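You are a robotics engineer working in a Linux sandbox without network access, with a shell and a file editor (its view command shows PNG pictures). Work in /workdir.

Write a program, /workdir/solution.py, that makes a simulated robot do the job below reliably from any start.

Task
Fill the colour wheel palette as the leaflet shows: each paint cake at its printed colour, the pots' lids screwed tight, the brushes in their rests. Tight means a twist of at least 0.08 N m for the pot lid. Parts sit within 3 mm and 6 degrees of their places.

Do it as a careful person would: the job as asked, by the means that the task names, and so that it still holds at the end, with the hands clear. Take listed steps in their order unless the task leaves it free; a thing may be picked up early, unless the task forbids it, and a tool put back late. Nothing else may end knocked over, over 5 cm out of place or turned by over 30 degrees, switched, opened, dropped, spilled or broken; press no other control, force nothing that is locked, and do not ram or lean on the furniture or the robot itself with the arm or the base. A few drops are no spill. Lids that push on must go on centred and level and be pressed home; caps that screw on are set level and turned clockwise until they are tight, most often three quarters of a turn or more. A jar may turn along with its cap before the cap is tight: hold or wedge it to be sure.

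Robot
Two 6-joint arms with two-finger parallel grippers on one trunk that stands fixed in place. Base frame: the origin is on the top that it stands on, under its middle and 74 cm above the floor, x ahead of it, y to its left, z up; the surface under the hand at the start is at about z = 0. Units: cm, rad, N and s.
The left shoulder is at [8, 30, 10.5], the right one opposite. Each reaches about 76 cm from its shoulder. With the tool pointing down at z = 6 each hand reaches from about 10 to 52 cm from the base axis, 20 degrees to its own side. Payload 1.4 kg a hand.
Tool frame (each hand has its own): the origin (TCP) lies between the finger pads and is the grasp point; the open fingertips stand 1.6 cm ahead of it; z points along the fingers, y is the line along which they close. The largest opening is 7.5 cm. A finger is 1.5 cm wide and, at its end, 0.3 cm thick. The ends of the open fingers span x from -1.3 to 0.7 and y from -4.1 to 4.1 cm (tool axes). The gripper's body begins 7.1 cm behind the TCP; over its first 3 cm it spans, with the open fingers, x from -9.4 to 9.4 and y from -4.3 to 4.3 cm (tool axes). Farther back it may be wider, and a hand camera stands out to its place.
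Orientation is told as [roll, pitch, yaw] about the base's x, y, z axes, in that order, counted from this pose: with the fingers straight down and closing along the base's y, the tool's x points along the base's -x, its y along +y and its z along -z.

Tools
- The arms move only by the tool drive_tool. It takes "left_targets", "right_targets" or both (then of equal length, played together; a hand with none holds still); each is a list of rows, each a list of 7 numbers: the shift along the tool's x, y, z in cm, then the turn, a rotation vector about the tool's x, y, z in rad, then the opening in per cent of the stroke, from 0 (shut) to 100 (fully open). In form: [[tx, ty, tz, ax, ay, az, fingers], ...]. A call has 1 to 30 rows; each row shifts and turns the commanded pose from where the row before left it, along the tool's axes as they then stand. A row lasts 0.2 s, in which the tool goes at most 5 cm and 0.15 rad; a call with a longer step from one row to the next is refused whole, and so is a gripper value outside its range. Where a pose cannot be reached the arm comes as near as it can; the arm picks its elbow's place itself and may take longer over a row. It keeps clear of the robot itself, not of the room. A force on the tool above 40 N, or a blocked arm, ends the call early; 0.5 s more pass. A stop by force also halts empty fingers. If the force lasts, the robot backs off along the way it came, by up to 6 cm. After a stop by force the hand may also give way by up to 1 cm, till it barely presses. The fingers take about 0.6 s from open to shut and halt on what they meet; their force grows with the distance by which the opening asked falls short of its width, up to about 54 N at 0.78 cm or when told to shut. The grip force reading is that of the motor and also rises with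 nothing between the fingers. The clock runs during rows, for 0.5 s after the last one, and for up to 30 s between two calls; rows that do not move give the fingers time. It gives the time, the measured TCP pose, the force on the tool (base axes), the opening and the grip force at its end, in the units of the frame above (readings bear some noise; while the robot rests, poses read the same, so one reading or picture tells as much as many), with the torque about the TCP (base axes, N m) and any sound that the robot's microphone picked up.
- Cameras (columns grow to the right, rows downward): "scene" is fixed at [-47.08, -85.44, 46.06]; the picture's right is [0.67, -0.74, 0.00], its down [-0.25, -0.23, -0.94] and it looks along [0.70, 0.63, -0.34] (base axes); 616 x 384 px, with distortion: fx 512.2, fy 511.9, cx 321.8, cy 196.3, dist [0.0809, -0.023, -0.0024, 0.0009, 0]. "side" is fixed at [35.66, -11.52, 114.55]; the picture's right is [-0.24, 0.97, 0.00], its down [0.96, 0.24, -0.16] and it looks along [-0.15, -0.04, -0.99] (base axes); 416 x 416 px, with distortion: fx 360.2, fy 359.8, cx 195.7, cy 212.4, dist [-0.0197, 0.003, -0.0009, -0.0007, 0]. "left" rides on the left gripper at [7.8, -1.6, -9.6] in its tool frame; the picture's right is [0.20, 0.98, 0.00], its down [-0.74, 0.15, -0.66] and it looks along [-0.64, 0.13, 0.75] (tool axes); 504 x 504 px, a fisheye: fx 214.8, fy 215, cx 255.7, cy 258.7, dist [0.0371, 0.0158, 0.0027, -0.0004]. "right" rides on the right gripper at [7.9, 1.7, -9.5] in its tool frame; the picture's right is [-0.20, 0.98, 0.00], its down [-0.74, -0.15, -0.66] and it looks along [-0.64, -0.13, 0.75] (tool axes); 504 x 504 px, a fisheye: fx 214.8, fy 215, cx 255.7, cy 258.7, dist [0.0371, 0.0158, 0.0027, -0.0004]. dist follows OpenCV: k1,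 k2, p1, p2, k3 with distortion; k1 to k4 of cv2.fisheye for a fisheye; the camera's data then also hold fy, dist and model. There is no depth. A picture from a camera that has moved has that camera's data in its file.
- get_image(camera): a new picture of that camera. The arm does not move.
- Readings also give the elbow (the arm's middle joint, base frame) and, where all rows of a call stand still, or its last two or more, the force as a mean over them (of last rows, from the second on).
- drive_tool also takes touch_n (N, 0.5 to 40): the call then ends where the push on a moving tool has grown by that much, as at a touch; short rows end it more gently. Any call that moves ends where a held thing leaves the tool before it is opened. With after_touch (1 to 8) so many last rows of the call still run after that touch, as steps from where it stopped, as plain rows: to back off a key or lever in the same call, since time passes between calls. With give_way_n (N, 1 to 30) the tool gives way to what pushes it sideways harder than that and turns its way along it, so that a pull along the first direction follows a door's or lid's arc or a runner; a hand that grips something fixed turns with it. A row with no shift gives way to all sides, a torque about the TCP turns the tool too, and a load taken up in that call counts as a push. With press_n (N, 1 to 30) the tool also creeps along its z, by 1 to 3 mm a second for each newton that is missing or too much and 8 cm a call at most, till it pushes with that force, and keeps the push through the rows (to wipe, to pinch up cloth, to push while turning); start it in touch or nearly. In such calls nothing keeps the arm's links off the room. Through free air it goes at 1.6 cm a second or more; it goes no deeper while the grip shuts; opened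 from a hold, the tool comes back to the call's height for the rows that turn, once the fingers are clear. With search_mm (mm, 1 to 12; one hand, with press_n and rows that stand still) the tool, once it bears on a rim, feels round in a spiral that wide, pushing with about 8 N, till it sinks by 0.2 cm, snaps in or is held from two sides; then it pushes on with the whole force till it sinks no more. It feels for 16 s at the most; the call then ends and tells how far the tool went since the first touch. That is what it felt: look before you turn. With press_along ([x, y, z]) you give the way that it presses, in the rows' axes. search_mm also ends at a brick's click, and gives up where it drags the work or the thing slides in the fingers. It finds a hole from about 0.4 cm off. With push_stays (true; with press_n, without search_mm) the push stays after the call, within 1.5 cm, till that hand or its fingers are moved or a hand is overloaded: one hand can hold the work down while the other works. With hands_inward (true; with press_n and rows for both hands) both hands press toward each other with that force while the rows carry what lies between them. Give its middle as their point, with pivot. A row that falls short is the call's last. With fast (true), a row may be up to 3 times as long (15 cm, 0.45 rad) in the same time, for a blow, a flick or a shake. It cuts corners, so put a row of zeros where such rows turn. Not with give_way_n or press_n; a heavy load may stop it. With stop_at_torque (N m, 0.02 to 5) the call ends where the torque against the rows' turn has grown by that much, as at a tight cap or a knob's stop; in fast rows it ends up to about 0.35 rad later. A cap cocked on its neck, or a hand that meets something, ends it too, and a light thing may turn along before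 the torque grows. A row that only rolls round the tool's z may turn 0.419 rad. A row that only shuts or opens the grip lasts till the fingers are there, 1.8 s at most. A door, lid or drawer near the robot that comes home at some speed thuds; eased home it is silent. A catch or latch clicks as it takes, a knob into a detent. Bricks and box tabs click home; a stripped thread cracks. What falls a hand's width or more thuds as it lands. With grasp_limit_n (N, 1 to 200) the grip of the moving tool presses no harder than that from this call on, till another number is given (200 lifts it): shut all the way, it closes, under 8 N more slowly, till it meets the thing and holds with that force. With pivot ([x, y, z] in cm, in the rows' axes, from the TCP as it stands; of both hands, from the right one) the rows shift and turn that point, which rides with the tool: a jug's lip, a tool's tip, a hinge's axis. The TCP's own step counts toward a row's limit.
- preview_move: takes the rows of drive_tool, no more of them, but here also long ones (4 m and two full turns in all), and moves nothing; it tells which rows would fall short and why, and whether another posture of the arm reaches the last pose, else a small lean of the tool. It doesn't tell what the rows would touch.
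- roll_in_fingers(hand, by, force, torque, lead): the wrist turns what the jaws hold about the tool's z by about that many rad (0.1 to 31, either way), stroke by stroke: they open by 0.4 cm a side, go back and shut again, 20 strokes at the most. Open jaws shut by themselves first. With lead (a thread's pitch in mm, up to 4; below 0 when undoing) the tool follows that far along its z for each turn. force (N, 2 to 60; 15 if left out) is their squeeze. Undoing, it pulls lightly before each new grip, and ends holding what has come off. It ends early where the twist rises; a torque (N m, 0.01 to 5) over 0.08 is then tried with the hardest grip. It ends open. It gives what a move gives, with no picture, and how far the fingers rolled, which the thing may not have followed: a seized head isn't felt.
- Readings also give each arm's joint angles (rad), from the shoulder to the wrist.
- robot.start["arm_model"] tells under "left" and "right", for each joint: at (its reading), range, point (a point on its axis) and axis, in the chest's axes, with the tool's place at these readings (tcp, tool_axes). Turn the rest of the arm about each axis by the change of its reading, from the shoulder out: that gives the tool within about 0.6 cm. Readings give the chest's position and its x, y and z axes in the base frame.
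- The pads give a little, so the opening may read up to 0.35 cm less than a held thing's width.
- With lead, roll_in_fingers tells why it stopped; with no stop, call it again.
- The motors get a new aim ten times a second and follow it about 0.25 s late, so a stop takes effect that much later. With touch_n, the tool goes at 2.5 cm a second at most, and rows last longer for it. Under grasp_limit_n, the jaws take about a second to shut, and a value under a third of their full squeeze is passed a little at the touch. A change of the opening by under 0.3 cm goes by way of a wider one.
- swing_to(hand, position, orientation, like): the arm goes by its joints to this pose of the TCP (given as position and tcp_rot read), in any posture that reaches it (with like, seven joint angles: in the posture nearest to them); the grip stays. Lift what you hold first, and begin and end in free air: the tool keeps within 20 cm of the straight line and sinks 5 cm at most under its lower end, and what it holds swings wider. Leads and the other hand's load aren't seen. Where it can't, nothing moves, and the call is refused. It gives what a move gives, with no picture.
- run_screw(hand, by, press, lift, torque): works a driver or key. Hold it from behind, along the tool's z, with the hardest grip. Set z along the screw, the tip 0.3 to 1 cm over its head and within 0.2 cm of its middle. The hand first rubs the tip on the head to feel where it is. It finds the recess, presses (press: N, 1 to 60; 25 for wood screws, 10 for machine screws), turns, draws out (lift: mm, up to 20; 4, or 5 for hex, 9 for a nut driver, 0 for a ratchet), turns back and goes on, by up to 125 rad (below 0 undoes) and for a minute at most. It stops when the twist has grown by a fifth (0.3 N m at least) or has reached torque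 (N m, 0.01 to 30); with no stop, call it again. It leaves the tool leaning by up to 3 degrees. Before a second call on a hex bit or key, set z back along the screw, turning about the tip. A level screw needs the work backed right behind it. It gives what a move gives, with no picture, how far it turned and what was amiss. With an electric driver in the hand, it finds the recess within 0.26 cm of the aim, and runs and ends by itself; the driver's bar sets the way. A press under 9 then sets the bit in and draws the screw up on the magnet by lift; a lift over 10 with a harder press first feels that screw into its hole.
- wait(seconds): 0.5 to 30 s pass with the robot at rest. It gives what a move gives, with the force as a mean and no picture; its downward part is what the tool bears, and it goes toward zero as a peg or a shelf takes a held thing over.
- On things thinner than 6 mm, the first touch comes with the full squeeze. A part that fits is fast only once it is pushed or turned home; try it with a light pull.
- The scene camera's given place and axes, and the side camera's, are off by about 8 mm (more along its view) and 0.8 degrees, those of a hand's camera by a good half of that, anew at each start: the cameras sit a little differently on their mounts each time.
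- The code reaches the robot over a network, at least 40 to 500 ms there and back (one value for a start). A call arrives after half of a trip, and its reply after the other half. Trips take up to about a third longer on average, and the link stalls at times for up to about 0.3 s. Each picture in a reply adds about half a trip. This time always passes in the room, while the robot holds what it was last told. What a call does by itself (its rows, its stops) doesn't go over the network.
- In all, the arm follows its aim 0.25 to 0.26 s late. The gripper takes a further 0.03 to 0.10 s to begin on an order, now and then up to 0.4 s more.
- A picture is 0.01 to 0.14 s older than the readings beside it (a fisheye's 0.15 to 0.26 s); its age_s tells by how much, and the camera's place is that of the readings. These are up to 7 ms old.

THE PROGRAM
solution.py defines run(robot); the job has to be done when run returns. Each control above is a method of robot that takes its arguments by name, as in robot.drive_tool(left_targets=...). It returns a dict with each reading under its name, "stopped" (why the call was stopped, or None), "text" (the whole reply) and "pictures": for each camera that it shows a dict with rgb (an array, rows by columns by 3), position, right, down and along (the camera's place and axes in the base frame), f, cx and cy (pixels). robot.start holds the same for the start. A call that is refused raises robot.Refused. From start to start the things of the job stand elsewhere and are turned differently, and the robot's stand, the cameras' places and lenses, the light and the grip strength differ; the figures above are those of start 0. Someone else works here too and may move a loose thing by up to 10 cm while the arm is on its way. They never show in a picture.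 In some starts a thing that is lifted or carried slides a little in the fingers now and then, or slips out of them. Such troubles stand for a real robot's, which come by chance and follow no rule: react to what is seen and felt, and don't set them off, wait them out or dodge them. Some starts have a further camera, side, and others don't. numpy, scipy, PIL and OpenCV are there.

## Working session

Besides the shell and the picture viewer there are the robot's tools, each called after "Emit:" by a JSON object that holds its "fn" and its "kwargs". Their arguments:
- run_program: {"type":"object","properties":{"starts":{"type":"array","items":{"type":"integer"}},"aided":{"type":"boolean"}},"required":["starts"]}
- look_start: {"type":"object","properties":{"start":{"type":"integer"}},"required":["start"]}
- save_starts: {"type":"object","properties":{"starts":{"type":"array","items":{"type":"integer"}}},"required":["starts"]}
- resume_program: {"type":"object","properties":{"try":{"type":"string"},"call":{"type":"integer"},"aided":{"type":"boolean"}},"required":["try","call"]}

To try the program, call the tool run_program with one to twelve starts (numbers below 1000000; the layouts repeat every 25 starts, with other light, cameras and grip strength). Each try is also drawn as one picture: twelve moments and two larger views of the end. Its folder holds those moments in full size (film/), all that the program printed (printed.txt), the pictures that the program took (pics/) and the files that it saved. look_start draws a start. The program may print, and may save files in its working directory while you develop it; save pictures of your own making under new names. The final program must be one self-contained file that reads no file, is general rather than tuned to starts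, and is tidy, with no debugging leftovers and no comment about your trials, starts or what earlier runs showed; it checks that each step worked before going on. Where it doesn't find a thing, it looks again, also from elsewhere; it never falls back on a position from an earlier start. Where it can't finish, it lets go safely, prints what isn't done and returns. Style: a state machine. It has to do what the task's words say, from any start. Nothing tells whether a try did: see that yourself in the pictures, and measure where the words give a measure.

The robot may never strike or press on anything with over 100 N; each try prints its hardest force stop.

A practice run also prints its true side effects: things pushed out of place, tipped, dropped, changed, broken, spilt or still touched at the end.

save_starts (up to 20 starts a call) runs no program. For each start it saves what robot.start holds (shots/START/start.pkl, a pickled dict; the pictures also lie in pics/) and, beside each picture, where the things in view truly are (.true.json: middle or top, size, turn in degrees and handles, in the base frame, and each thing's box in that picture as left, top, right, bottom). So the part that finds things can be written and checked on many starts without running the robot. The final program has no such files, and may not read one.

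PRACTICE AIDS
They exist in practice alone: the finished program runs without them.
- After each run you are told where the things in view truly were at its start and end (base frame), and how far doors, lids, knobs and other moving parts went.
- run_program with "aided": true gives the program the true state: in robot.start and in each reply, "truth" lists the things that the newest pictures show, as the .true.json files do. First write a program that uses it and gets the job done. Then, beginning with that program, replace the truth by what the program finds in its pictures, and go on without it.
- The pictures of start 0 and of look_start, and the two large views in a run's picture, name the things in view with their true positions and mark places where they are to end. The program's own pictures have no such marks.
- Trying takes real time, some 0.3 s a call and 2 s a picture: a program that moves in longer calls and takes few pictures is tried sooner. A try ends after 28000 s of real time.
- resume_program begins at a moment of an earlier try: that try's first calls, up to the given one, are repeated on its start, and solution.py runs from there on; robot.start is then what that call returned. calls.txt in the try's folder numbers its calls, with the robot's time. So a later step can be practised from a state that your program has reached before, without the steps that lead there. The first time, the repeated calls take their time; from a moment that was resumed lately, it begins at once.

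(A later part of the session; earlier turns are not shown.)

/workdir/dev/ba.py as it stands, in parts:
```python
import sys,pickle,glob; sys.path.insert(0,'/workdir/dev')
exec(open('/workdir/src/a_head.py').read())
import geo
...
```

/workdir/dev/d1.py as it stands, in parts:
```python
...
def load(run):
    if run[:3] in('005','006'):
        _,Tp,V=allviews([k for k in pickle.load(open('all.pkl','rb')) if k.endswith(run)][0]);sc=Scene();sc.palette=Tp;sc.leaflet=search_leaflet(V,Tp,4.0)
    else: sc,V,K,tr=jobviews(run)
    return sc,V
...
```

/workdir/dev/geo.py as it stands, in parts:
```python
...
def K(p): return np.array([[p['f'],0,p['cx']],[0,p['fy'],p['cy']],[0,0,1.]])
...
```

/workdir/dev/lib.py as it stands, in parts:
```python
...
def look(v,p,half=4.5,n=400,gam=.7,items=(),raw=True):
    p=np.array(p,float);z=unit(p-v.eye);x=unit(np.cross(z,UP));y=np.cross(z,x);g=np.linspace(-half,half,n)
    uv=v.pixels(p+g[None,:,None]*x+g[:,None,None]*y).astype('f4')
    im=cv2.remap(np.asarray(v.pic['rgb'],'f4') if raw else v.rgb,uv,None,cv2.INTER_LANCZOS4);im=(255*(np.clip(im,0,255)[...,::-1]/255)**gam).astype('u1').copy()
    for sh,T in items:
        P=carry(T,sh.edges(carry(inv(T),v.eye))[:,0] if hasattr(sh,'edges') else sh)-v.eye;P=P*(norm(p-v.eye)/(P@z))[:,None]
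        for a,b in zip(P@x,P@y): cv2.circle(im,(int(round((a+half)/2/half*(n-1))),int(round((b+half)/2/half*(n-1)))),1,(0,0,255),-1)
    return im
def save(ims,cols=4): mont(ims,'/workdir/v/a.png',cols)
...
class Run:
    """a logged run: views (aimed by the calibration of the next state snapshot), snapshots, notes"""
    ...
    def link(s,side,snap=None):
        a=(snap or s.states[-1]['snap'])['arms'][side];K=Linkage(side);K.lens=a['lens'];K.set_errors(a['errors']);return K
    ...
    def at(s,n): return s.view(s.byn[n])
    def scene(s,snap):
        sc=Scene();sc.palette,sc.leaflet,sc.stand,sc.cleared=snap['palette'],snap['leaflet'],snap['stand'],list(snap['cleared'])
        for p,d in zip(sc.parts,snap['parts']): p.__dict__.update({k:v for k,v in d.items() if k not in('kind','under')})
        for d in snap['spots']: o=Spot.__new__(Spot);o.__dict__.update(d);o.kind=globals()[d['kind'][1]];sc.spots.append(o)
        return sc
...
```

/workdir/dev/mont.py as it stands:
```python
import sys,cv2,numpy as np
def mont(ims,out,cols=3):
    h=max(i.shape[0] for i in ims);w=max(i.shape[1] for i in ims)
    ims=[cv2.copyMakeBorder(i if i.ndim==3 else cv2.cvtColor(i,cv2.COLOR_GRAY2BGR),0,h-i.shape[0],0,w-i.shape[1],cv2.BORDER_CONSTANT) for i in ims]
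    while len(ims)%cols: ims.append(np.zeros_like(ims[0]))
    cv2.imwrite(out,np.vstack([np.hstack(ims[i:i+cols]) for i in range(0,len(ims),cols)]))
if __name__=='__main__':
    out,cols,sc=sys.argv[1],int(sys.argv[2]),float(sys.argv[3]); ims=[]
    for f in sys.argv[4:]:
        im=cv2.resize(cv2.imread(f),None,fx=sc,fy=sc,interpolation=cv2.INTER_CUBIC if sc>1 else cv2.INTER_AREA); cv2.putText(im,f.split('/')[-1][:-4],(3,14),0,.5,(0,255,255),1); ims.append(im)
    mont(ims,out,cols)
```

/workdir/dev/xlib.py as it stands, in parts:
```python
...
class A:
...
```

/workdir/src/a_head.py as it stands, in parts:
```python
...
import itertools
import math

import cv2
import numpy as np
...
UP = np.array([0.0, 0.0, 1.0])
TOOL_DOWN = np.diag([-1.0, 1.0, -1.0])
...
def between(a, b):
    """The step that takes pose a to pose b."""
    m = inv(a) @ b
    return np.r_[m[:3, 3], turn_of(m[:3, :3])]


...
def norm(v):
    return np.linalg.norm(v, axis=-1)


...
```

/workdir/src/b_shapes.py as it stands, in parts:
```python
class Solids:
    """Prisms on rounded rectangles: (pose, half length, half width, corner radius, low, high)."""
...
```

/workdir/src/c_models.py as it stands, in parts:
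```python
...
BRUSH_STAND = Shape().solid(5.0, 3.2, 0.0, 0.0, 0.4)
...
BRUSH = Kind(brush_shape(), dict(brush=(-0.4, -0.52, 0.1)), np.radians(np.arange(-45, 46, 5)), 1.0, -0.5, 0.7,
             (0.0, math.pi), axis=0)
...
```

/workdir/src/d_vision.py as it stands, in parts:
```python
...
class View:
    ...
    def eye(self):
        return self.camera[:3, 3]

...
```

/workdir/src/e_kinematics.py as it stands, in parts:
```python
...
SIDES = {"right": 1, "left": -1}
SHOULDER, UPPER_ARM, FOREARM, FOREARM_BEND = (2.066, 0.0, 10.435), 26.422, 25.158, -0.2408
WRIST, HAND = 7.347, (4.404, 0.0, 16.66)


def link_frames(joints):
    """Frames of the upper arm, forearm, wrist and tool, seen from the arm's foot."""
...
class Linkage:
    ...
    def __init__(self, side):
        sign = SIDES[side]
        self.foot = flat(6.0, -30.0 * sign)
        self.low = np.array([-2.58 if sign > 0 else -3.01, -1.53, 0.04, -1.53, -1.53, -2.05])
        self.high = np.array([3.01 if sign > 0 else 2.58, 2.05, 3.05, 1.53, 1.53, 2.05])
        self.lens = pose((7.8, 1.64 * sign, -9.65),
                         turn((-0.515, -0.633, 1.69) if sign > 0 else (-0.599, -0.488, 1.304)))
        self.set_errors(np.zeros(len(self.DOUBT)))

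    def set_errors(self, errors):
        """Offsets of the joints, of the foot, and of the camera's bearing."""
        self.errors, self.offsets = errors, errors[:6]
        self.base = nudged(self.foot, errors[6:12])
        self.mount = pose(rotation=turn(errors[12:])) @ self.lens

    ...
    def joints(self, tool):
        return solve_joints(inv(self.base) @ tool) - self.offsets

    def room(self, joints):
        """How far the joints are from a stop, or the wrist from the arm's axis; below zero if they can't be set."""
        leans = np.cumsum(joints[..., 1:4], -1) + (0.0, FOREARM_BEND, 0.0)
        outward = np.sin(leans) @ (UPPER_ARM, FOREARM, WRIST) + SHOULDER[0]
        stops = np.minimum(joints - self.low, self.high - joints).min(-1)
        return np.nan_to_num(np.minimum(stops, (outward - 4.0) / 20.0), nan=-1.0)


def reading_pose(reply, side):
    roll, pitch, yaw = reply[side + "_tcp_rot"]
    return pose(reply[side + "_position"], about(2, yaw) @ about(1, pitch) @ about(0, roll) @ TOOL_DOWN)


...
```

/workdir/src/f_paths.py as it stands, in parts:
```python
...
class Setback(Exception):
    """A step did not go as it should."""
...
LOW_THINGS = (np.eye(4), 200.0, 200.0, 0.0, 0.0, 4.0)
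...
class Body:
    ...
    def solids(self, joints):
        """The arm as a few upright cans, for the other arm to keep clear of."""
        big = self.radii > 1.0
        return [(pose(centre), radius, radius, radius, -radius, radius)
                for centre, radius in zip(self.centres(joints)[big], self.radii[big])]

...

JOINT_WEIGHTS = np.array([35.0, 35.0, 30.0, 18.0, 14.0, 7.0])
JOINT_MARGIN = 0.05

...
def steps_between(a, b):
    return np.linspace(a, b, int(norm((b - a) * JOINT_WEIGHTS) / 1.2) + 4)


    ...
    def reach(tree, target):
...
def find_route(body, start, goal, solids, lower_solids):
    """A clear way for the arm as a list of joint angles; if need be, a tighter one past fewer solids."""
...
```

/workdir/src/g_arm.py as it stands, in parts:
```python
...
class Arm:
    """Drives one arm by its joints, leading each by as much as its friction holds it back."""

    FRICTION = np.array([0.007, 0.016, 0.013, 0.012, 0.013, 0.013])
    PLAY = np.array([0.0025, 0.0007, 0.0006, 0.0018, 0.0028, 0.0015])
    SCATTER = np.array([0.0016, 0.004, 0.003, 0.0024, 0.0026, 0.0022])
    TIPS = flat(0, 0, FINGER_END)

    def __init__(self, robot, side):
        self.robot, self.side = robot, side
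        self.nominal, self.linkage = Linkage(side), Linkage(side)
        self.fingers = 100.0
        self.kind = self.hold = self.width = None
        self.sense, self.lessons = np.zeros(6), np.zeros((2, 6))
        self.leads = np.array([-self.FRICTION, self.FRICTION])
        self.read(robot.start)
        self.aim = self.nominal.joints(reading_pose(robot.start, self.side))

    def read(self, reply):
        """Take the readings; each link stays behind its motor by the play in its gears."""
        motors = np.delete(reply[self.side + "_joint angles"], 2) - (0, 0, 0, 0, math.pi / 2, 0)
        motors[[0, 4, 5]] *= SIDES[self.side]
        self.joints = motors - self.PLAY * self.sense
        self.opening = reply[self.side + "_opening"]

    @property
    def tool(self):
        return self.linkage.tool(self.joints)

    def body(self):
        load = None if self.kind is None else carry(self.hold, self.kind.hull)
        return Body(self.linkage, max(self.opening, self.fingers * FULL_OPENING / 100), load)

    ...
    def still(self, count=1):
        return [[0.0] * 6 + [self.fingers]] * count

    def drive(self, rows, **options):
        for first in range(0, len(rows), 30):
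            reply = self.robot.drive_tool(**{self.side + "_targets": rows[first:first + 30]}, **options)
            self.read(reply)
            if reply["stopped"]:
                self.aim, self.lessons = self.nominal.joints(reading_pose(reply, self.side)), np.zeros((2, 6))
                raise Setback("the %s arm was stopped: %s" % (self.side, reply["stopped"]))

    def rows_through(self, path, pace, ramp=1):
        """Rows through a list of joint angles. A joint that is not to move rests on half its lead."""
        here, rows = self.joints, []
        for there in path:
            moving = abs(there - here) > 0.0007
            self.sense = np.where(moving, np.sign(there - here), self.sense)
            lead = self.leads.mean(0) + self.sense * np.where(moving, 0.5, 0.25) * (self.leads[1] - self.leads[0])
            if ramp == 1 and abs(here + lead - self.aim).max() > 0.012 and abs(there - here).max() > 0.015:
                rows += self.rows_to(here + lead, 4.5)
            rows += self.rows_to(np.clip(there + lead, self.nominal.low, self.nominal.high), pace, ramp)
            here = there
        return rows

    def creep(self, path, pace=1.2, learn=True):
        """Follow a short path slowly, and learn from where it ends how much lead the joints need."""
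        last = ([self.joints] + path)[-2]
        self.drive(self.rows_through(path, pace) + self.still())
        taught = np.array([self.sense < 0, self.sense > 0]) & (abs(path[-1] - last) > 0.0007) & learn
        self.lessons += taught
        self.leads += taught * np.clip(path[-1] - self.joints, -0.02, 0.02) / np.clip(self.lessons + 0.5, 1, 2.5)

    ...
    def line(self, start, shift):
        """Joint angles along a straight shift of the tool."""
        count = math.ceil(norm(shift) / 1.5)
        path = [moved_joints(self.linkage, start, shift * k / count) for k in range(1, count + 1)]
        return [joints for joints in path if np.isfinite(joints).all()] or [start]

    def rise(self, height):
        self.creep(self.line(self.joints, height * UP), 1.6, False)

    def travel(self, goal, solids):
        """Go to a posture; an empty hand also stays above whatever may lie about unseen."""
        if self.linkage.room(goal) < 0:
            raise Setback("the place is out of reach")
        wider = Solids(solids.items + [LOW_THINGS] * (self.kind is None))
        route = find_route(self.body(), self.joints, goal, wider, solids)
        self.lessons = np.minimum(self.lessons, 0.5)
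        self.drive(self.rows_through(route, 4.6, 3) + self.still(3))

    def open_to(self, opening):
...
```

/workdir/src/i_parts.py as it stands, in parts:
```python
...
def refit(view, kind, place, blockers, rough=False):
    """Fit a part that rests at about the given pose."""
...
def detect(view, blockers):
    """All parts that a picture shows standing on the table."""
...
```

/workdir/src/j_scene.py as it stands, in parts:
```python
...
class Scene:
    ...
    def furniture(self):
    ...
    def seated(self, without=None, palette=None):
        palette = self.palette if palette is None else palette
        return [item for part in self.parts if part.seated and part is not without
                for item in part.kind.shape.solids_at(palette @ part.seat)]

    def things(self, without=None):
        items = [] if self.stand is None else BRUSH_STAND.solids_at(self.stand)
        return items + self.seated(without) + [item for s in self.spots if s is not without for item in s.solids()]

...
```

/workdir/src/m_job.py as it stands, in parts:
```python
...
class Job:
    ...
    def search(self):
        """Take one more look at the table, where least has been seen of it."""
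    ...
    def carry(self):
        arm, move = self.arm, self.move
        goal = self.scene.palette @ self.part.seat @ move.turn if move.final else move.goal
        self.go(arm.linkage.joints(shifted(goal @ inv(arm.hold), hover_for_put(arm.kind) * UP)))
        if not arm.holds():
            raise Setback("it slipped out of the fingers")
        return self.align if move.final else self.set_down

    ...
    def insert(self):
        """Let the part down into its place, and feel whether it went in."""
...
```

```bash
cd /workdir/dev; cat > q4.py <<'E'
from lib import *
def grav(q):
    def U(q):
        u,f,w,t=link_frames(q)
        return 1.5*carry(u,[0,0,14.])[2]+1.0*carry(f,[-3,0,12.])[2]+.4*carry(w,[0,0,6.])[2]+.9*carry(t,[-3,0,-8.5])[2]
    return np.array([(U(q+1e-4*e)-U(q))/1e-4 for e in np.eye(6)])*.0981
import collections
for r in('010_start101','010_start119','010_start120','011_start100','011_start101','011_start119','011_start120'):
    R=Run(r);bad={};D=[]
    for n,(nm,kw,rep) in sorted(R.calls.items()):
        if rep.get('stopped') or 'out of reach' in rep.get('text',''):
            bad.setdefault('left' if 'left_targets' in kw else 'right',n)
    for d in R.notes:
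        if d['n']<bad.get(d['side'],1e9) and d['side']=='right':
            D.append((d['q']-d['q0'],d['aim']-(d['q']+Arm.PLAY*d['sense']),d['sense'],grav(d['q']),d['q']))
    if len(D)<20: continue
    mv,lag,se,g,q=map(np.array,zip(*D));print(r,len(D),bad)
    for j in range(6):
        m=(mv[:,j]*se[:,j]>.005);A=np.c_[se[m,j],se[m,j]*abs(g[m,j]),g[m,j],np.ones(m.sum())];y=lag[m,j]*1000
        w=np.ones(len(y))
        for _ in range(5):
            c=np.linalg.lstsq(A*w[:,None],y*w,rcond=1e-4)[0];e=y-A@c;w=1/np.sqrt(1+(e/4)**2)
        c0=np.linalg.lstsq(A[:,[0,3]],y,rcond=None)[0]
        print('  j',j,m.sum(),c.round(1),'mad',np.median(abs(e)).round(1),'plain',c0.round(1),np.median(abs(y-A[:,[0,3]]@c0)).round(1),'g',np.percentile(g[m,j],[5,50,95]).round(2))
E
python q4.py; grep -h -B6 -A3 "left the tool" ../runs/01*/trace.txt | cut -c1-170
```

```text
011_start100 22 {'right': 167}
  j 0 22 [2.8 0.  0.  0.5] mad 2.4 plain [ 2.6 -0.1] 2.7 g [0. 0. 0.]
  j 1 20 [1.  2.5 0.3 0.7] mad 1.1 plain [11.9  5.1] 5.9 g [-10.4   -4.77  -0.23]
  j 2 22 [ 0.   3.3  4.8 19.6] mad 1.0 plain [14.3 -2.1] 1.6 g [-5.3  -4.52 -4.17]
  j 3 20 [ 5.5 19.4 -9.5 -1.6] mad 2.2 plain [ 9.9 -1.1] 3.8 g [-0.92 -0.13  0.21]
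  j 4 20 [12.3  2.7  7.8 -0.3] mad 1.8 plain [13.  -0.7] 2.3 g [-0.39 -0.11  0.17]
  j 5 21 [   8.6   72.1 -100.     1. ] mad 1.2 plain [ 8.1 -0.3] 1.2 g [-0.    0.01  0.08]
011_start101 295 {}
  j 0 59 [3.7 0.  0.  0.7] mad 2.5 plain [3.5 0.1] 2.5 g [0. 0. 0.]
  j 1 118 [6.6 1.7 0.4 0.5] mad 3.1 plain [17.1  0. ] 4.9 g [-11.05  -6.77  -1.09]
  j 2 109 [27.9 -3.4  6.1 27.9] mad 4.4 plain [12.3  0.1] 4.6 g [-5.01 -4.49 -4.12]
  j 3 140 [10.   1.7 -1.  -2.9] mad 3.4 plain [10.9 -3.1] 3.6 g [-0.65 -0.13  0.18]
  j 4 87 [11.6 -2.2 10.1 -0. ] mad 1.8 plain [11.4  0.3] 2.2 g [-0.22 -0.    0.22]
  j 5 178 [  9.1  41.5 -33.9   0.1] mad 2.4 plain [9.1 0.1] 2.6 g [-0.01  0.    0.02]
011_start119 59 {'left': 71, 'right': 137}
  j 0 37 [ 4.8  0.   0.  -0.6] mad 2.7 plain [ 5.3 -0.9] 2.9 g [0. 0. 0.]
  j 1 43 [6.3 1.6 0.4 1. ] mad 2.4 plain [16.6  1.2] 4.5 g [-10.91  -7.53  -1.23]
  j 2 42 [-5.2  4.3 -0.2 -3.7] mad 3.3 plain [13.7 -1.5] 4.0 g [-5.31 -4.68 -4.15]
  j 3 46 [ 9.7  3.7  6.3 -0.1] mad 3.2 plain [12.5 -2.5] 3.7 g [-0.91 -0.46  0.23]
  j 4 39 [ 8.6  8.4  5.9 -0.6] mad 1.8 plain [10.3 -0.4] 1.8 g [-0.37 -0.    0.26]
  j 5 41 [ 11.6 -49.1  41.3  -1.4] mad 2.2 plain [10.7 -1.6] 2.4 g [-0.04  0.01  0.08]
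011_start120 37 {'right': 127}
  j 0 29 [ 5.8  0.   0.  -0.4] mad 2.2 plain [ 5.5 -0.6] 2.5 g [0. 0. 0.]
  j 1 30 [8.2 2.  0.9 4.9] mad 3.5 plain [17.   3.6] 5.4 g [-10.02  -6.8   -1.37]
  j 2 28 [ 53.4  -9.   -3.6 -21.1] mad 4.0 plain [13.9 -4.1] 5.0 g [-5.05 -4.5  -4.  ]
  j 3 26 [  7.9  18.8 -16.    0.6] mad 3.9 plain [10.3  1.3] 4.0 g [-0.7  -0.15  0.32]
  j 4 27 [11.9 -9.7 17.3 -1. ] mad 1.7 plain [12.6 -1.8] 1.6 g [-0.3  -0.1   0.27]
  j 5 31 [  12.4 -114.7   32.1    0.2] mad 3.0 plain [10.   0.1] 3.5 g [-0.02  0.01  0.07]
126 399    palette [-0.033  0.089  0.106  0.002  0.002  0.   ] [-0.002  0.025  0.977 -0.     0.001  0.018]
133 408    settle [-0.089  0.021  0.028] -> [ 0.013 -0.034 -0.048 -0.009 -0.002  0.042] 7
134 408    load [-0.048  0.003  0.033  0.002 -0.     0.   ]
134 408    palette [0.007 0.003 0.122 0.004 0.003 0.   ] [ 0.056 -0.023  0.923 -0.007 -0.001  0.041]
134 408 insert pink right
135 411 release pink right
137 414    !! Setback('the right arm was stopped: stopped in row 4 (right hand): the held thing left the tool; the commanded pose is now the measured one')
137 414 recover pink right
138 415 choose_part pink right
138 415 search pink right
--
117 328    palette [-0.297  0.156  0.032  0.006 -0.     0.004] [ 0.168  0.08   1.346  0.001 -0.081 -0.007]
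123 335    settle [-0.254 -0.184 -0.174] -> [ 0.009 -0.032 -0.042  0.006  0.019 -0.078] 5
124 335    load [ 0.016  0.084  0.234 -0.002 -0.169 -0.   ]
124 335    palette [ 0.073 -0.072  0.087  0.003 -0.002  0.001] [ 0.049  0.034  1.091 -0.004 -0.146 -0.079]
124 335 insert red right
125 338 release red right
127 340    !! Setback('the right arm was stopped: stopped in row 4 (right hand): the held thing left the tool; the commanded pose is now the measured one')
127 340 recover red right
128 342 choose_part red right
128 342    plan white right final True cost 2.8 pitch 10 [29.852  9.763  0.906]
```

```bash
cd /workdir/dev; cat > q5.py <<'E'
from lib import *
R=Run('011_start101');N=[d for d in R.notes if d['side']=='right']
def sim(j,lo,hi):
    F=np.array([0.005,0.0144,0.013,0.011,0.012,0.010]);L=np.zeros(2);les=np.zeros(2);E=[]
    for d in N:
        mv=d['q']-d['q0'];s=d['sense'][j]
        if abs(mv).max()>.3: les=np.minimum(les,lo)
        if mv[j]*s>.004 and abs(mv).max()<.3:
            k=int(s>0);lag=d['aim'][j]-d['q'][j]-s*(F[j]+(j==1)*.014*np.sin(d['q'][1]));e=lag-L[k];E.append(e);les[k]+=1;L[k]+=e/np.clip(les[k]+.5,1,hi)
    return np.round(1000*np.mean(np.abs(E)),2)
for j in range(6): print(j,[sim(j,*p) for p in((.5,2.5),(1,3),(2,4),(4,6),(10,12))])
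P=pickle.load(open('probe.pkl','rb'));print(set(t[:150] for _,_,t in P[:12]))
E
python q5.py
```

```text
0 [np.float64(3.17), np.float64(3.16), np.float64(3.12), np.float64(3.07), np.float64(3.02)]
1 [np.float64(5.81), np.float64(5.63), np.float64(5.4), np.float64(5.22), np.float64(5.07)]
2 [np.float64(8.84), np.float64(8.66), np.float64(8.69), np.float64(8.77), np.float64(8.9)]
3 [np.float64(5.32), np.float64(5.16), np.float64(5.08), np.float64(5.06), np.float64(5.06)]
4 [np.float64(3.41), np.float64(3.33), np.float64(3.27), np.float64(3.28), np.float64(3.42)]
5 [np.float64(3.32), np.float64(3.25), np.float64(3.18), np.float64(3.14), np.float64(3.18)]Traceback (most recent call last):
  File "/workdir/dev/q5.py", line 12, in <module>
    P=pickle.load(open('probe.pkl','rb'));print(set(t[:150] for _,_,t in P[:12]))
                                                ~~~^^^^^^^^^^^^^^^^^^^^^^^^^^^^^
  File "/workdir/dev/q5.py", line 12, in <genexpr>
    P=pickle.load(open('probe.pkl','rb'));print(set(t[:150] for _,_,t in P[:12]))
                                                                ^^^^^
ValueError: too many values to unpack (expected 3)
```

```bash
cd /workdir/dev; cat > q6.py <<'E'
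from lib import *
import re
ims=[]
for r in('011_start101','011_start120','011_start119','011_start100'):
    R=Run(r)
    for l in open(R.dir+'/trace.txt'):
        if 'no longer' in l and int(l.split()[0]) in R.byn:
            n=int(l.split()[0]);v=R.at(n);sn=v.snap;sc=R.scene(sn);sp=sc.spots[sn['spot_i']];k=sp.kind
            bl=Solids(sc.things(sp)[len(BRUSH_STAND.solids)*(k is BRUSH):]);f=refit(v,k,sp.place,bl)
            D=detect(v,Solids(sc.furniture()+sc.seated()));near=[(d.place[:3,3]-sp.place[:3,3]).round(2) for d in D if norm(d.middle-sp.middle)<3]
            print(r,n,sc.parts[sn['part']].name,sp.place[:3,3],round(sp.coarse,2),round(sp.trust,1),'refit',round(f.share,2),f.count,between(sp.place,f.place)[:3],'det',near)
            if len(ims)<12: ims.append(look(v,sp.middle,10 if k is BRUSH else 5,400,items=[(k.shape,sp.place)]))
save(ims)
E
python q6.py
```

```text
011_start101 43 pink [24.785 21.785  0.01 ] 0.1 1.0 refit 0.41 32 [0.343 0.049 0.089] det [array([0.49, 0.28, 0.43])]
011_start101 50 pink [24.92  21.726  0.281] 0.1 1.0 refit 0.56 44 [-0.202 -0.059  0.122] det [array([0.04, 0.51, 0.15])]
011_start101 116 white [42.551  9.226 -0.024] 0.18 2.5 refit 0.32 25 [ 0.087  0.08  -0.005] det [array([ 0.61, -0.05,  0.35])]
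011_start101 290 brush [ 48.356 -52.378   1.481] 0.09 2.0 refit 0.47 40 [-0.191 -0.044 -0.017] det []
011_start120 158 dish [44.126 26.323  0.001] 0.1 1.0 refit 0.2 34 [0.223 0.135 0.075] det []
011_start119 84 pink [27.03  17.516  0.105] 0.1 1.0 refit 0.04 3 [ 0.075 -0.085 -0.002] det []
011_start119 173 white [31.933  5.964  0.112] 0.09 2.5 refit 0.0 0 [0. 0. 0.] det []
```

View /workdir/v/a.png

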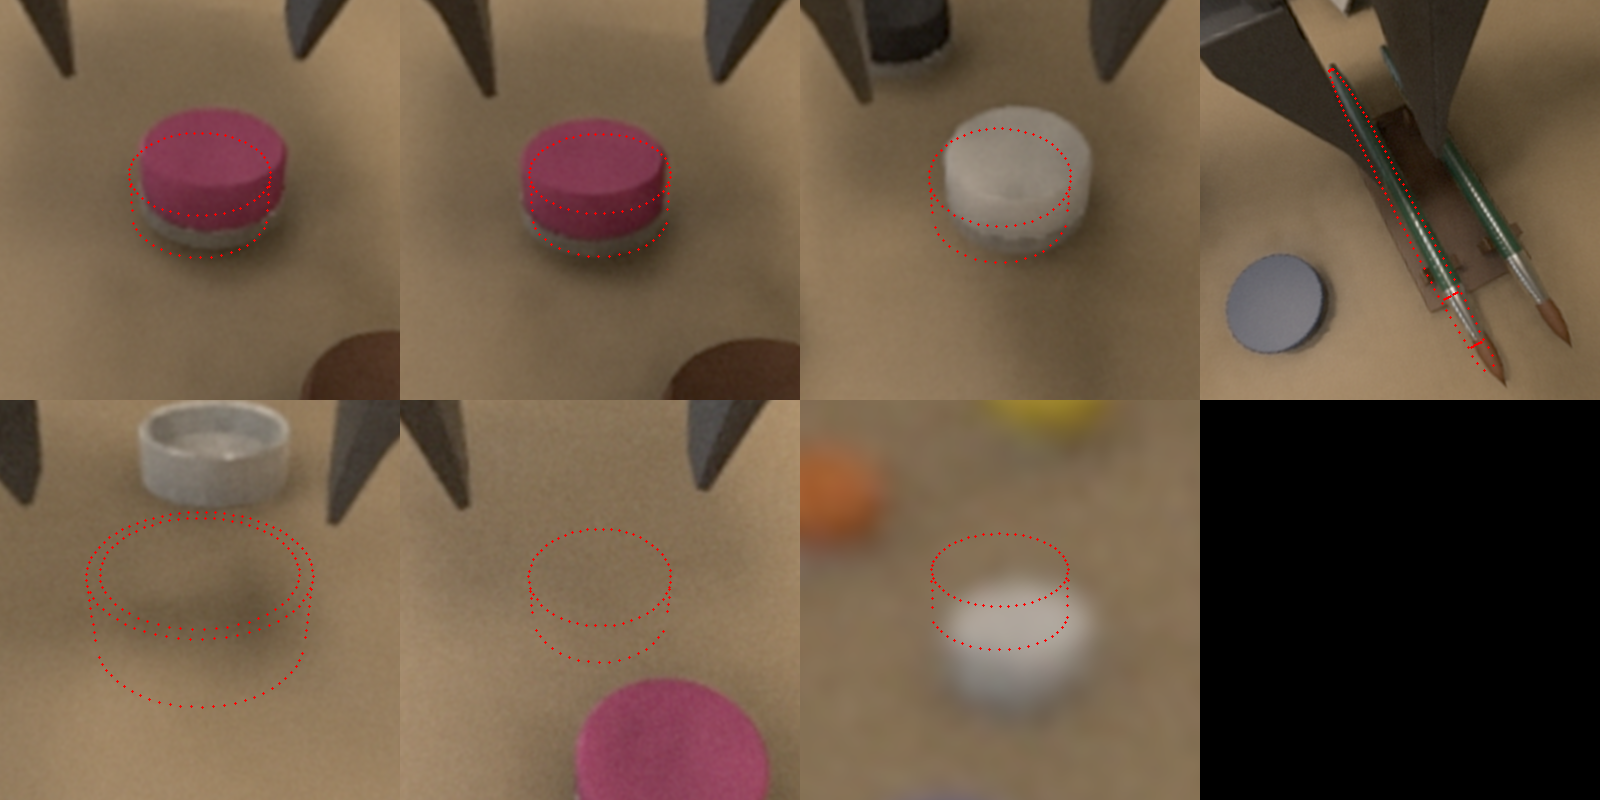

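```bash
cd /workdir/dev; cat > q7.py <<'E'
from lib import *
for r in('011_start101','011_start120'):
    R=Run(r)
    for a,b in zip(R.states,R.states[1:]):
        if a['name']=='insert':
            sn=a['snap'];sc=R.scene(sn);p=sc.parts[sn['part']];K=R.link(sn['arm']);A=sn['arms'][sn['arm']];seat=sn['local']@p.seat@sn['move']['turn']
            d=[x for x in R.notes if x['n']==a['n']+1][0];F=R.calls[a['n']+1][2]
            print(r,a['n'],p.name,between(seat,K.tool(A['joints'])@A['hold'])[:3],between(seat,K.tool(d['q'])@A['hold']),'lag',np.round(1000*(d['aim']-d['q'])),F[sn['arm']+'_wrist_force'],b['name'])
P=pickle.load(open('probe.pkl','rb'));print(set(x[-1][:170] for x in P[:12]),[type(y) for y in P[0]])
E
python q7.py
```

```text
011_start101 77 pink [-0.018  0.007  0.945] [-0.054  0.006  0.328 -0.008  0.015  0.019] lag [  4.  30.  23. -33.  -6.   3.] [-2.8, -1.8, 8.4] release
011_start101 110 red [ 0.081 -0.093  0.899] [-0.044  0.03   0.09  -0.003  0.009  0.004] lag [  7.  19.  15. -17.  -8.  11.] [-0.2, -0.9, 4.6] release
011_start101 163 white [-0.021  0.003  0.879] [ 0.04   0.038  0.537  0.02   0.009 -0.038] lag [ -3.  29.   7. -16.   9.  -3.] [-2.6, -0.1, 2.8] recover
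011_start101 180 white [-0.012  0.007  0.89 ] [ 0.004  0.035  0.367 -0.007  0.008  0.04 ] lag [  4.  29.   9. -15.  -5.   6.] [-2.0, -0.1, 2.3] recover
011_start101 203 white [0.1   0.01  0.861] [ 0.012  0.051  0.003 -0.02   0.01   0.087] lag [  7.  23.  11. -14.  -6.  19.] [0.5, 1.2, 2.2] release
011_start101 245 dish [0.047 0.007 0.859] [ 0.178  0.035  0.253  0.021  0.022 -0.017] lag [  3.  26.   6. -12.   6.   5.] [0.4, -0.2, 1.9] release
011_start101 263 sponge [-0.037 -0.084  1.146] [-0.008  0.052  0.552  0.026  0.014 -0.02 ] lag [  8.  29.  27. -35.   6.   4.] [-1.9, 0.9, 7.0] recover
011_start101 276 sponge [-0.045 -0.1    1.067] [-0.061  0.066  0.587  0.012  0.001 -0.012] lag [ 13.  27.  26. -34.  -9.   6.] [-1.2, -0.3, 7.0] recover
011_start101 284 sponge [ 0.023 -0.087  1.014] [ 0.056  0.02   0.057  0.028 -0.004 -0.001] lag [ -6.   9.  24. -23.  -7.  -7.] [0.4, 1.5, 3.8] release
011_start101 311 brush [-0.08   0.147  0.923] [-0.035 -0.019  0.101 -0.012 -0.014 -0.007] lag [ -3.  19.  20. -21. -10.   6.] [-0.4, -0.6, 6.0] release
011_start101 327 brush [-0.075  0.16   0.888] [ 0.206 -0.104 -0.233 -0.018 -0.028  0.02 ] lag [ -5.  17.  18. -20. -12.  -7.] [0.5, 0.6, 4.2] release
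011_start101 376 pot [ 0.022 -0.023  1.6  ] [ 0.111  0.01  -0.046  0.024 -0.005  0.002] lag [ -3.  18.  21. -18.  11.   2.] [0.8, 0.7, 3.3] release
011_start101 393 pot [ 0.037 -0.067  1.574] [ 0.04   0.035  0.168  0.007  0.015 -0.017] lag [  7.  13.  28. -30.   9.   5.] [-0.3, -0.5, 3.9] release
011_start101 413 lid [-0.031  0.037  1.345] [ 0.205  0.097  0.586  0.011 -0.022  0.007] lag [ -3.  33.  25. -27.  -1.  -0.] [1.3, 0.3, 6.2] screw
011_start101 432 lid [ 0.049 -0.056  1.442] [-0.142  0.102  0.447  0.03   0.054 -0.055] lag [ -3.  23.  35. -43. -13.  -7.] [2.0, 0.6, 8.7] screw
011_start120 104 pink [-0.033 -0.037  0.94 ] [-0.105 -0.059  0.1   -0.004  0.01  -0.056] lag [  6.  21.  16. -19.   4.  -6.] [0.1, -1.1, 5.4] release
011_start120 124 red [0.049 0.034 1.091] [-0.033  0.007  0.204 -0.011 -0.126 -0.074] lag [  4.  31.  10. -21.  -7.  -2.] [-0.2, -0.5, 5.8] release
011_start120 151 white [0.131 0.131 1.003] [-0.124 -0.071  0.221 -0.006  0.035 -0.085] lag [ -4.   4.   8. -22.  -4. -10.] [-5.0, -1.2, 9.3] release
011_start120 229 dish [0.021 0.014 0.93 ] [-0.055  0.095  0.366 -0.032  0.006 -0.029] lag [-13.  19.  18. -12.   4. -13.] [-1.4, 2.9, 5.9] recover
011_start120 260 dish [-0.02   0.016  0.855] [-0.045  0.021 -0.114 -0.007  0.051  0.01 ] lag [-11.  11.   3. -14.   4.  -2.] [-1.4, -0.3, 7.1] release
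011_start120 294 sponge [ 0.059 -0.094  1.006] [ 0.309  0.179  0.019  0.015 -0.008 -0.01 ] lag [ 6.  7.  3. -2. 16.  8.] [-1.1, -0.9, 3.8] release
011_start120 322 brush [ 0.059 -0.039  0.868] [-0.243 -0.078 -0.219  0.027  0.038 -0.   ] lag [ -5.   2.  -5.   5.  10. -11.] [-0.9, 0.3, 1.5] release
011_start120 352 brush [-0.05  -0.068  0.874] [ 0.035  0.027 -0.108  0.002 -0.025 -0.002] lag [ 12.  12. -13.  10.  -8.   8.] [-0.2, -1.3, 2.1] release
011_start120 373 pot [0.084 0.075 1.713] [-0.021  0.045  0.072 -0.004  0.02   0.001] lag [14.  3. -6. -3. 16.  8.] [0.9, -0.4, 1.5] release
011_start120 407 lid [ 0.001 -0.043  1.466] [ 0.089  0.153  0.469 -0.032  0.014 -0.121] lag [ 12.  13.   4. -12.  17.   6.] [0.5, 0.2, 5.2] screw
011_start120 442 pot [-0.053  0.063  1.555] [-0.101 -0.161  0.512 -0.004 -0.013 -0.005] lag [ -2.  20.   3. -18.   2. -19.] [-1.1, -1.4, 2.6] release
011_start120 481 lid [0.117 0.079 1.524] [-0.285  0.094  0.385 -0.012  0.018 -0.062] lag [ -3.  12.   7. -16.  25. -13.] [1.3, 0.8, 6.8] screwTraceback (most recent call last):
  File "/workdir/dev/q7.py", line 9, in <module>
    P=pickle.load(open('probe.pkl','rb'));print(set(x[-1][:170] for x in P[:12]),[type(y) for y in P[0]])
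                                                ~~~^^^^^^^^^^^^^^^^^^^^^^^^^^^^^
TypeError: unhashable type: 'numpy.ndarray'
```

```bash
cd /workdir/dev; python - <<'E'
import pickle
for f in ('probe.pkl','probe1.pkl'):
    P=pickle.load(open(f,'rb'))
    S={}
    import re
    for x in P:
        for y in x:
            if isinstance(y,str): S.setdefault(re.sub(r'-?\d+\.?\d*','#',y)[:60],y)
    for v in list(S.values())[:5]: print(repr(v[:330]))
E
cd /workdir; python - <<'E'
import re
def sub(f,a,b,n=1):
    s=open(f).read();assert s.count(a)>=1,(f,a);open(f,'w').write(s.replace(a,b) if n==0 else s.replace(a,b,n))
sub('src/a_head.py','import math\n','import math\nimport re\n')
f='src/e_kinematics.py'
sub(f,'''WRIST, HAND = 7.347, (4.404, 0.0, 16.66)
''','''WRIST, HAND = 7.347, (4.404, 0.0, 16.66)
JOINT_WEIGHTS = np.array([35.0, 35.0, 30.0, 18.0, 14.0, 7.0])
''')
sub(f,'''        self.set_errors(np.zeros(len(self.DOUBT)))
''','''        self.barred = []
        self.set_errors(np.zeros(len(self.DOUBT)))
''')
sub(f,'''        """How far the joints are from a stop, or the wrist from the arm's axis; below zero if they can't be set."""''',
'''        """How far the joints are from a stop, the arm's own axis or a barred posture; below zero if out of reach."""''')
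sub(f,'''        return np.nan_to_num(np.minimum(stops, (outward''','''        for posture in self.barred:
            stops = np.minimum(stops, (norm((joints - posture) * JOINT_WEIGHTS) - 2.5) / 20.0)
        return np.nan_to_num(np.minimum(stops, (outward''')
f='src/f_paths.py'
sub(f,'''JOINT_WEIGHTS = np.array([35.0, 35.0, 30.0, 18.0, 14.0, 7.0])
''','')
f='src/g_arm.py'
sub(f,'''    FRICTION = np.array([0.007, 0.016, 0.013, 0.012, 0.013, 0.013])
    PLAY = np.array([0.0025, 0.0007, 0.0006, 0.0018, 0.0028, 0.0015])''','''    FRICTION = np.array([0.005, 0.0144, 0.014, 0.011, 0.012, 0.010])
    LEANING_FRICTION = np.array([0.0, 0.014, 0.0, 0.0, 0.0, 0.0])
    PLAY = np.array([0.0022, 0.0003, 0.0003, 0.0012, 0.0014, 0.0012])''')
sub(f,'''        self.aim = self.nominal.joints(reading_pose(robot.start, self.side))
''','''        self.aim, self.adrift = self.joints, True
''')
sub(f,'''        self.opening = reply[self.side + "_opening"]
''','''        self.opening = reply[self.side + "_opening"]
        self.twist = -reply[self.side + "_ft_torque"][2]
''')
sub(f,'''            if reply["stopped"]:
                self.aim, self.lessons = self.nominal.joints(reading_pose(reply, self.side)), np.zeros((2, 6))
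                raise Setback("the %s arm was stopped: %s" % (self.side, reply["stopped"]))
''','''            if reply["stopped"] or "out of reach" in reply["text"]:
                self.aim, self.adrift = self.joints, True
                raise Setback("the %s arm fell short: %s" % (self.side, reply["stopped"] or "out of reach"))

    def anchor(self):
        """Rows are steps from the last command; after a stop, set that command anew where the arm stands."""
        tool = self.nominal.tool(self.joints)
        motors = self.joints + (0, 0, 0, 0, 0, 0)
        motors[[0, 4, 5]] *= SIDES[self.side]
        try:
            reply = self.robot.swing_to(
                hand=self.side, position=tool[:3, 3].tolist(),
                orientation=Rotation.from_matrix(tool[:3, :3] @ TOOL_DOWN).as_euler("xyz").tolist(),
                like=np.insert(motors + (0, 0, 0, 0, math.pi / 2, 0), 2, 0.0).tolist())
        except self.robot.Refused:
            return
        self.aim, self.adrift = self.joints, bool(reply["stopped"])
        self.read(reply)

    def can_follow(self, route):
        """Ask whether the robot would let the arm go a way; a posture that it would not is barred."""
        path = np.concatenate([steps_between(a, b) for a, b in zip([self.aim] + route, route)])
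        path = path[np.linspace(0, len(path) - 1, min(len(path), 31)).round().astype(int)]
        poses = self.nominal.tool(path)
        rows = [[*map(float, between(a, b)), self.fingers] for a, b in zip(poses, poses[1:])]
        short = re.search(r"fall short: rows? (\\d+)", self.robot.preview_move(**{self.side + "_targets": rows})["text"])
        if short:
            self.linkage.barred.append(path[min(int(short[1]), len(rows))])
        return not short
''')
sub(f,'''            lead = self.leads.mean(0) + self.sense * np.where(moving, 0.5, 0.25) * (self.leads[1] - self.leads[0])
''','''            friction = (self.leads[1] - self.leads[0]) / 2 + self.LEANING_FRICTION * np.sin(there)
            lead = self.leads.mean(0) + self.sense * np.where(moving, 1.0, 0.5) * friction
''')
sub(f,'''np.clip(path[-1] - self.joints, -0.02, 0.02) / np.clip(self.lessons + 0.5, 1, 2.5)''','''np.clip(path[-1] - self.joints, -0.012, 0.012) / np.minimum(self.lessons + 1, 4)''')
sub(f,'''        self.creep(self.line(self.joints, height * UP), 1.6, False)
''','''        """Lift the hand straight up; it goes on after a stop, as this is the way out of trouble."""
        top = self.tool[2, 3] + height
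        for _ in range(3):
            try:
                return self.creep(self.line(self.joints, (top - self.tool[2, 3]) * UP), 1.6, False)
            except Setback:
                continue
''')
sub(f,'''        if self.linkage.room(goal) < 0:
            raise Setback("the place is out of reach")
        wider = Solids(solids.items + [LOW_THINGS] * (self.kind is None))
        route = find_route(self.body(), self.joints, goal, wider, solids)
        self.lessons = np.minimum(self.lessons, 0.5)
        self.drive(self.rows_through(route, 4.6, 3) + self.still(3))
''','''        if self.adrift:
            self.anchor()
        wider = Solids(solids.items + [LOW_THINGS] * (self.kind is None))
        for _ in range(8):
            if self.linkage.room(goal) < 0:
                break
            route = find_route(self.body(), self.joints, goal, wider, solids)
            if self.can_follow(route):
                self.lessons = np.minimum(self.lessons, 2)
                return self.drive(self.rows_through(route, 4.6, 3) + self.still(3))
        raise Setback("the place is out of reach")
''')
sub(f,'tries=7','tries=3')
E
```

```text
(no output)
```

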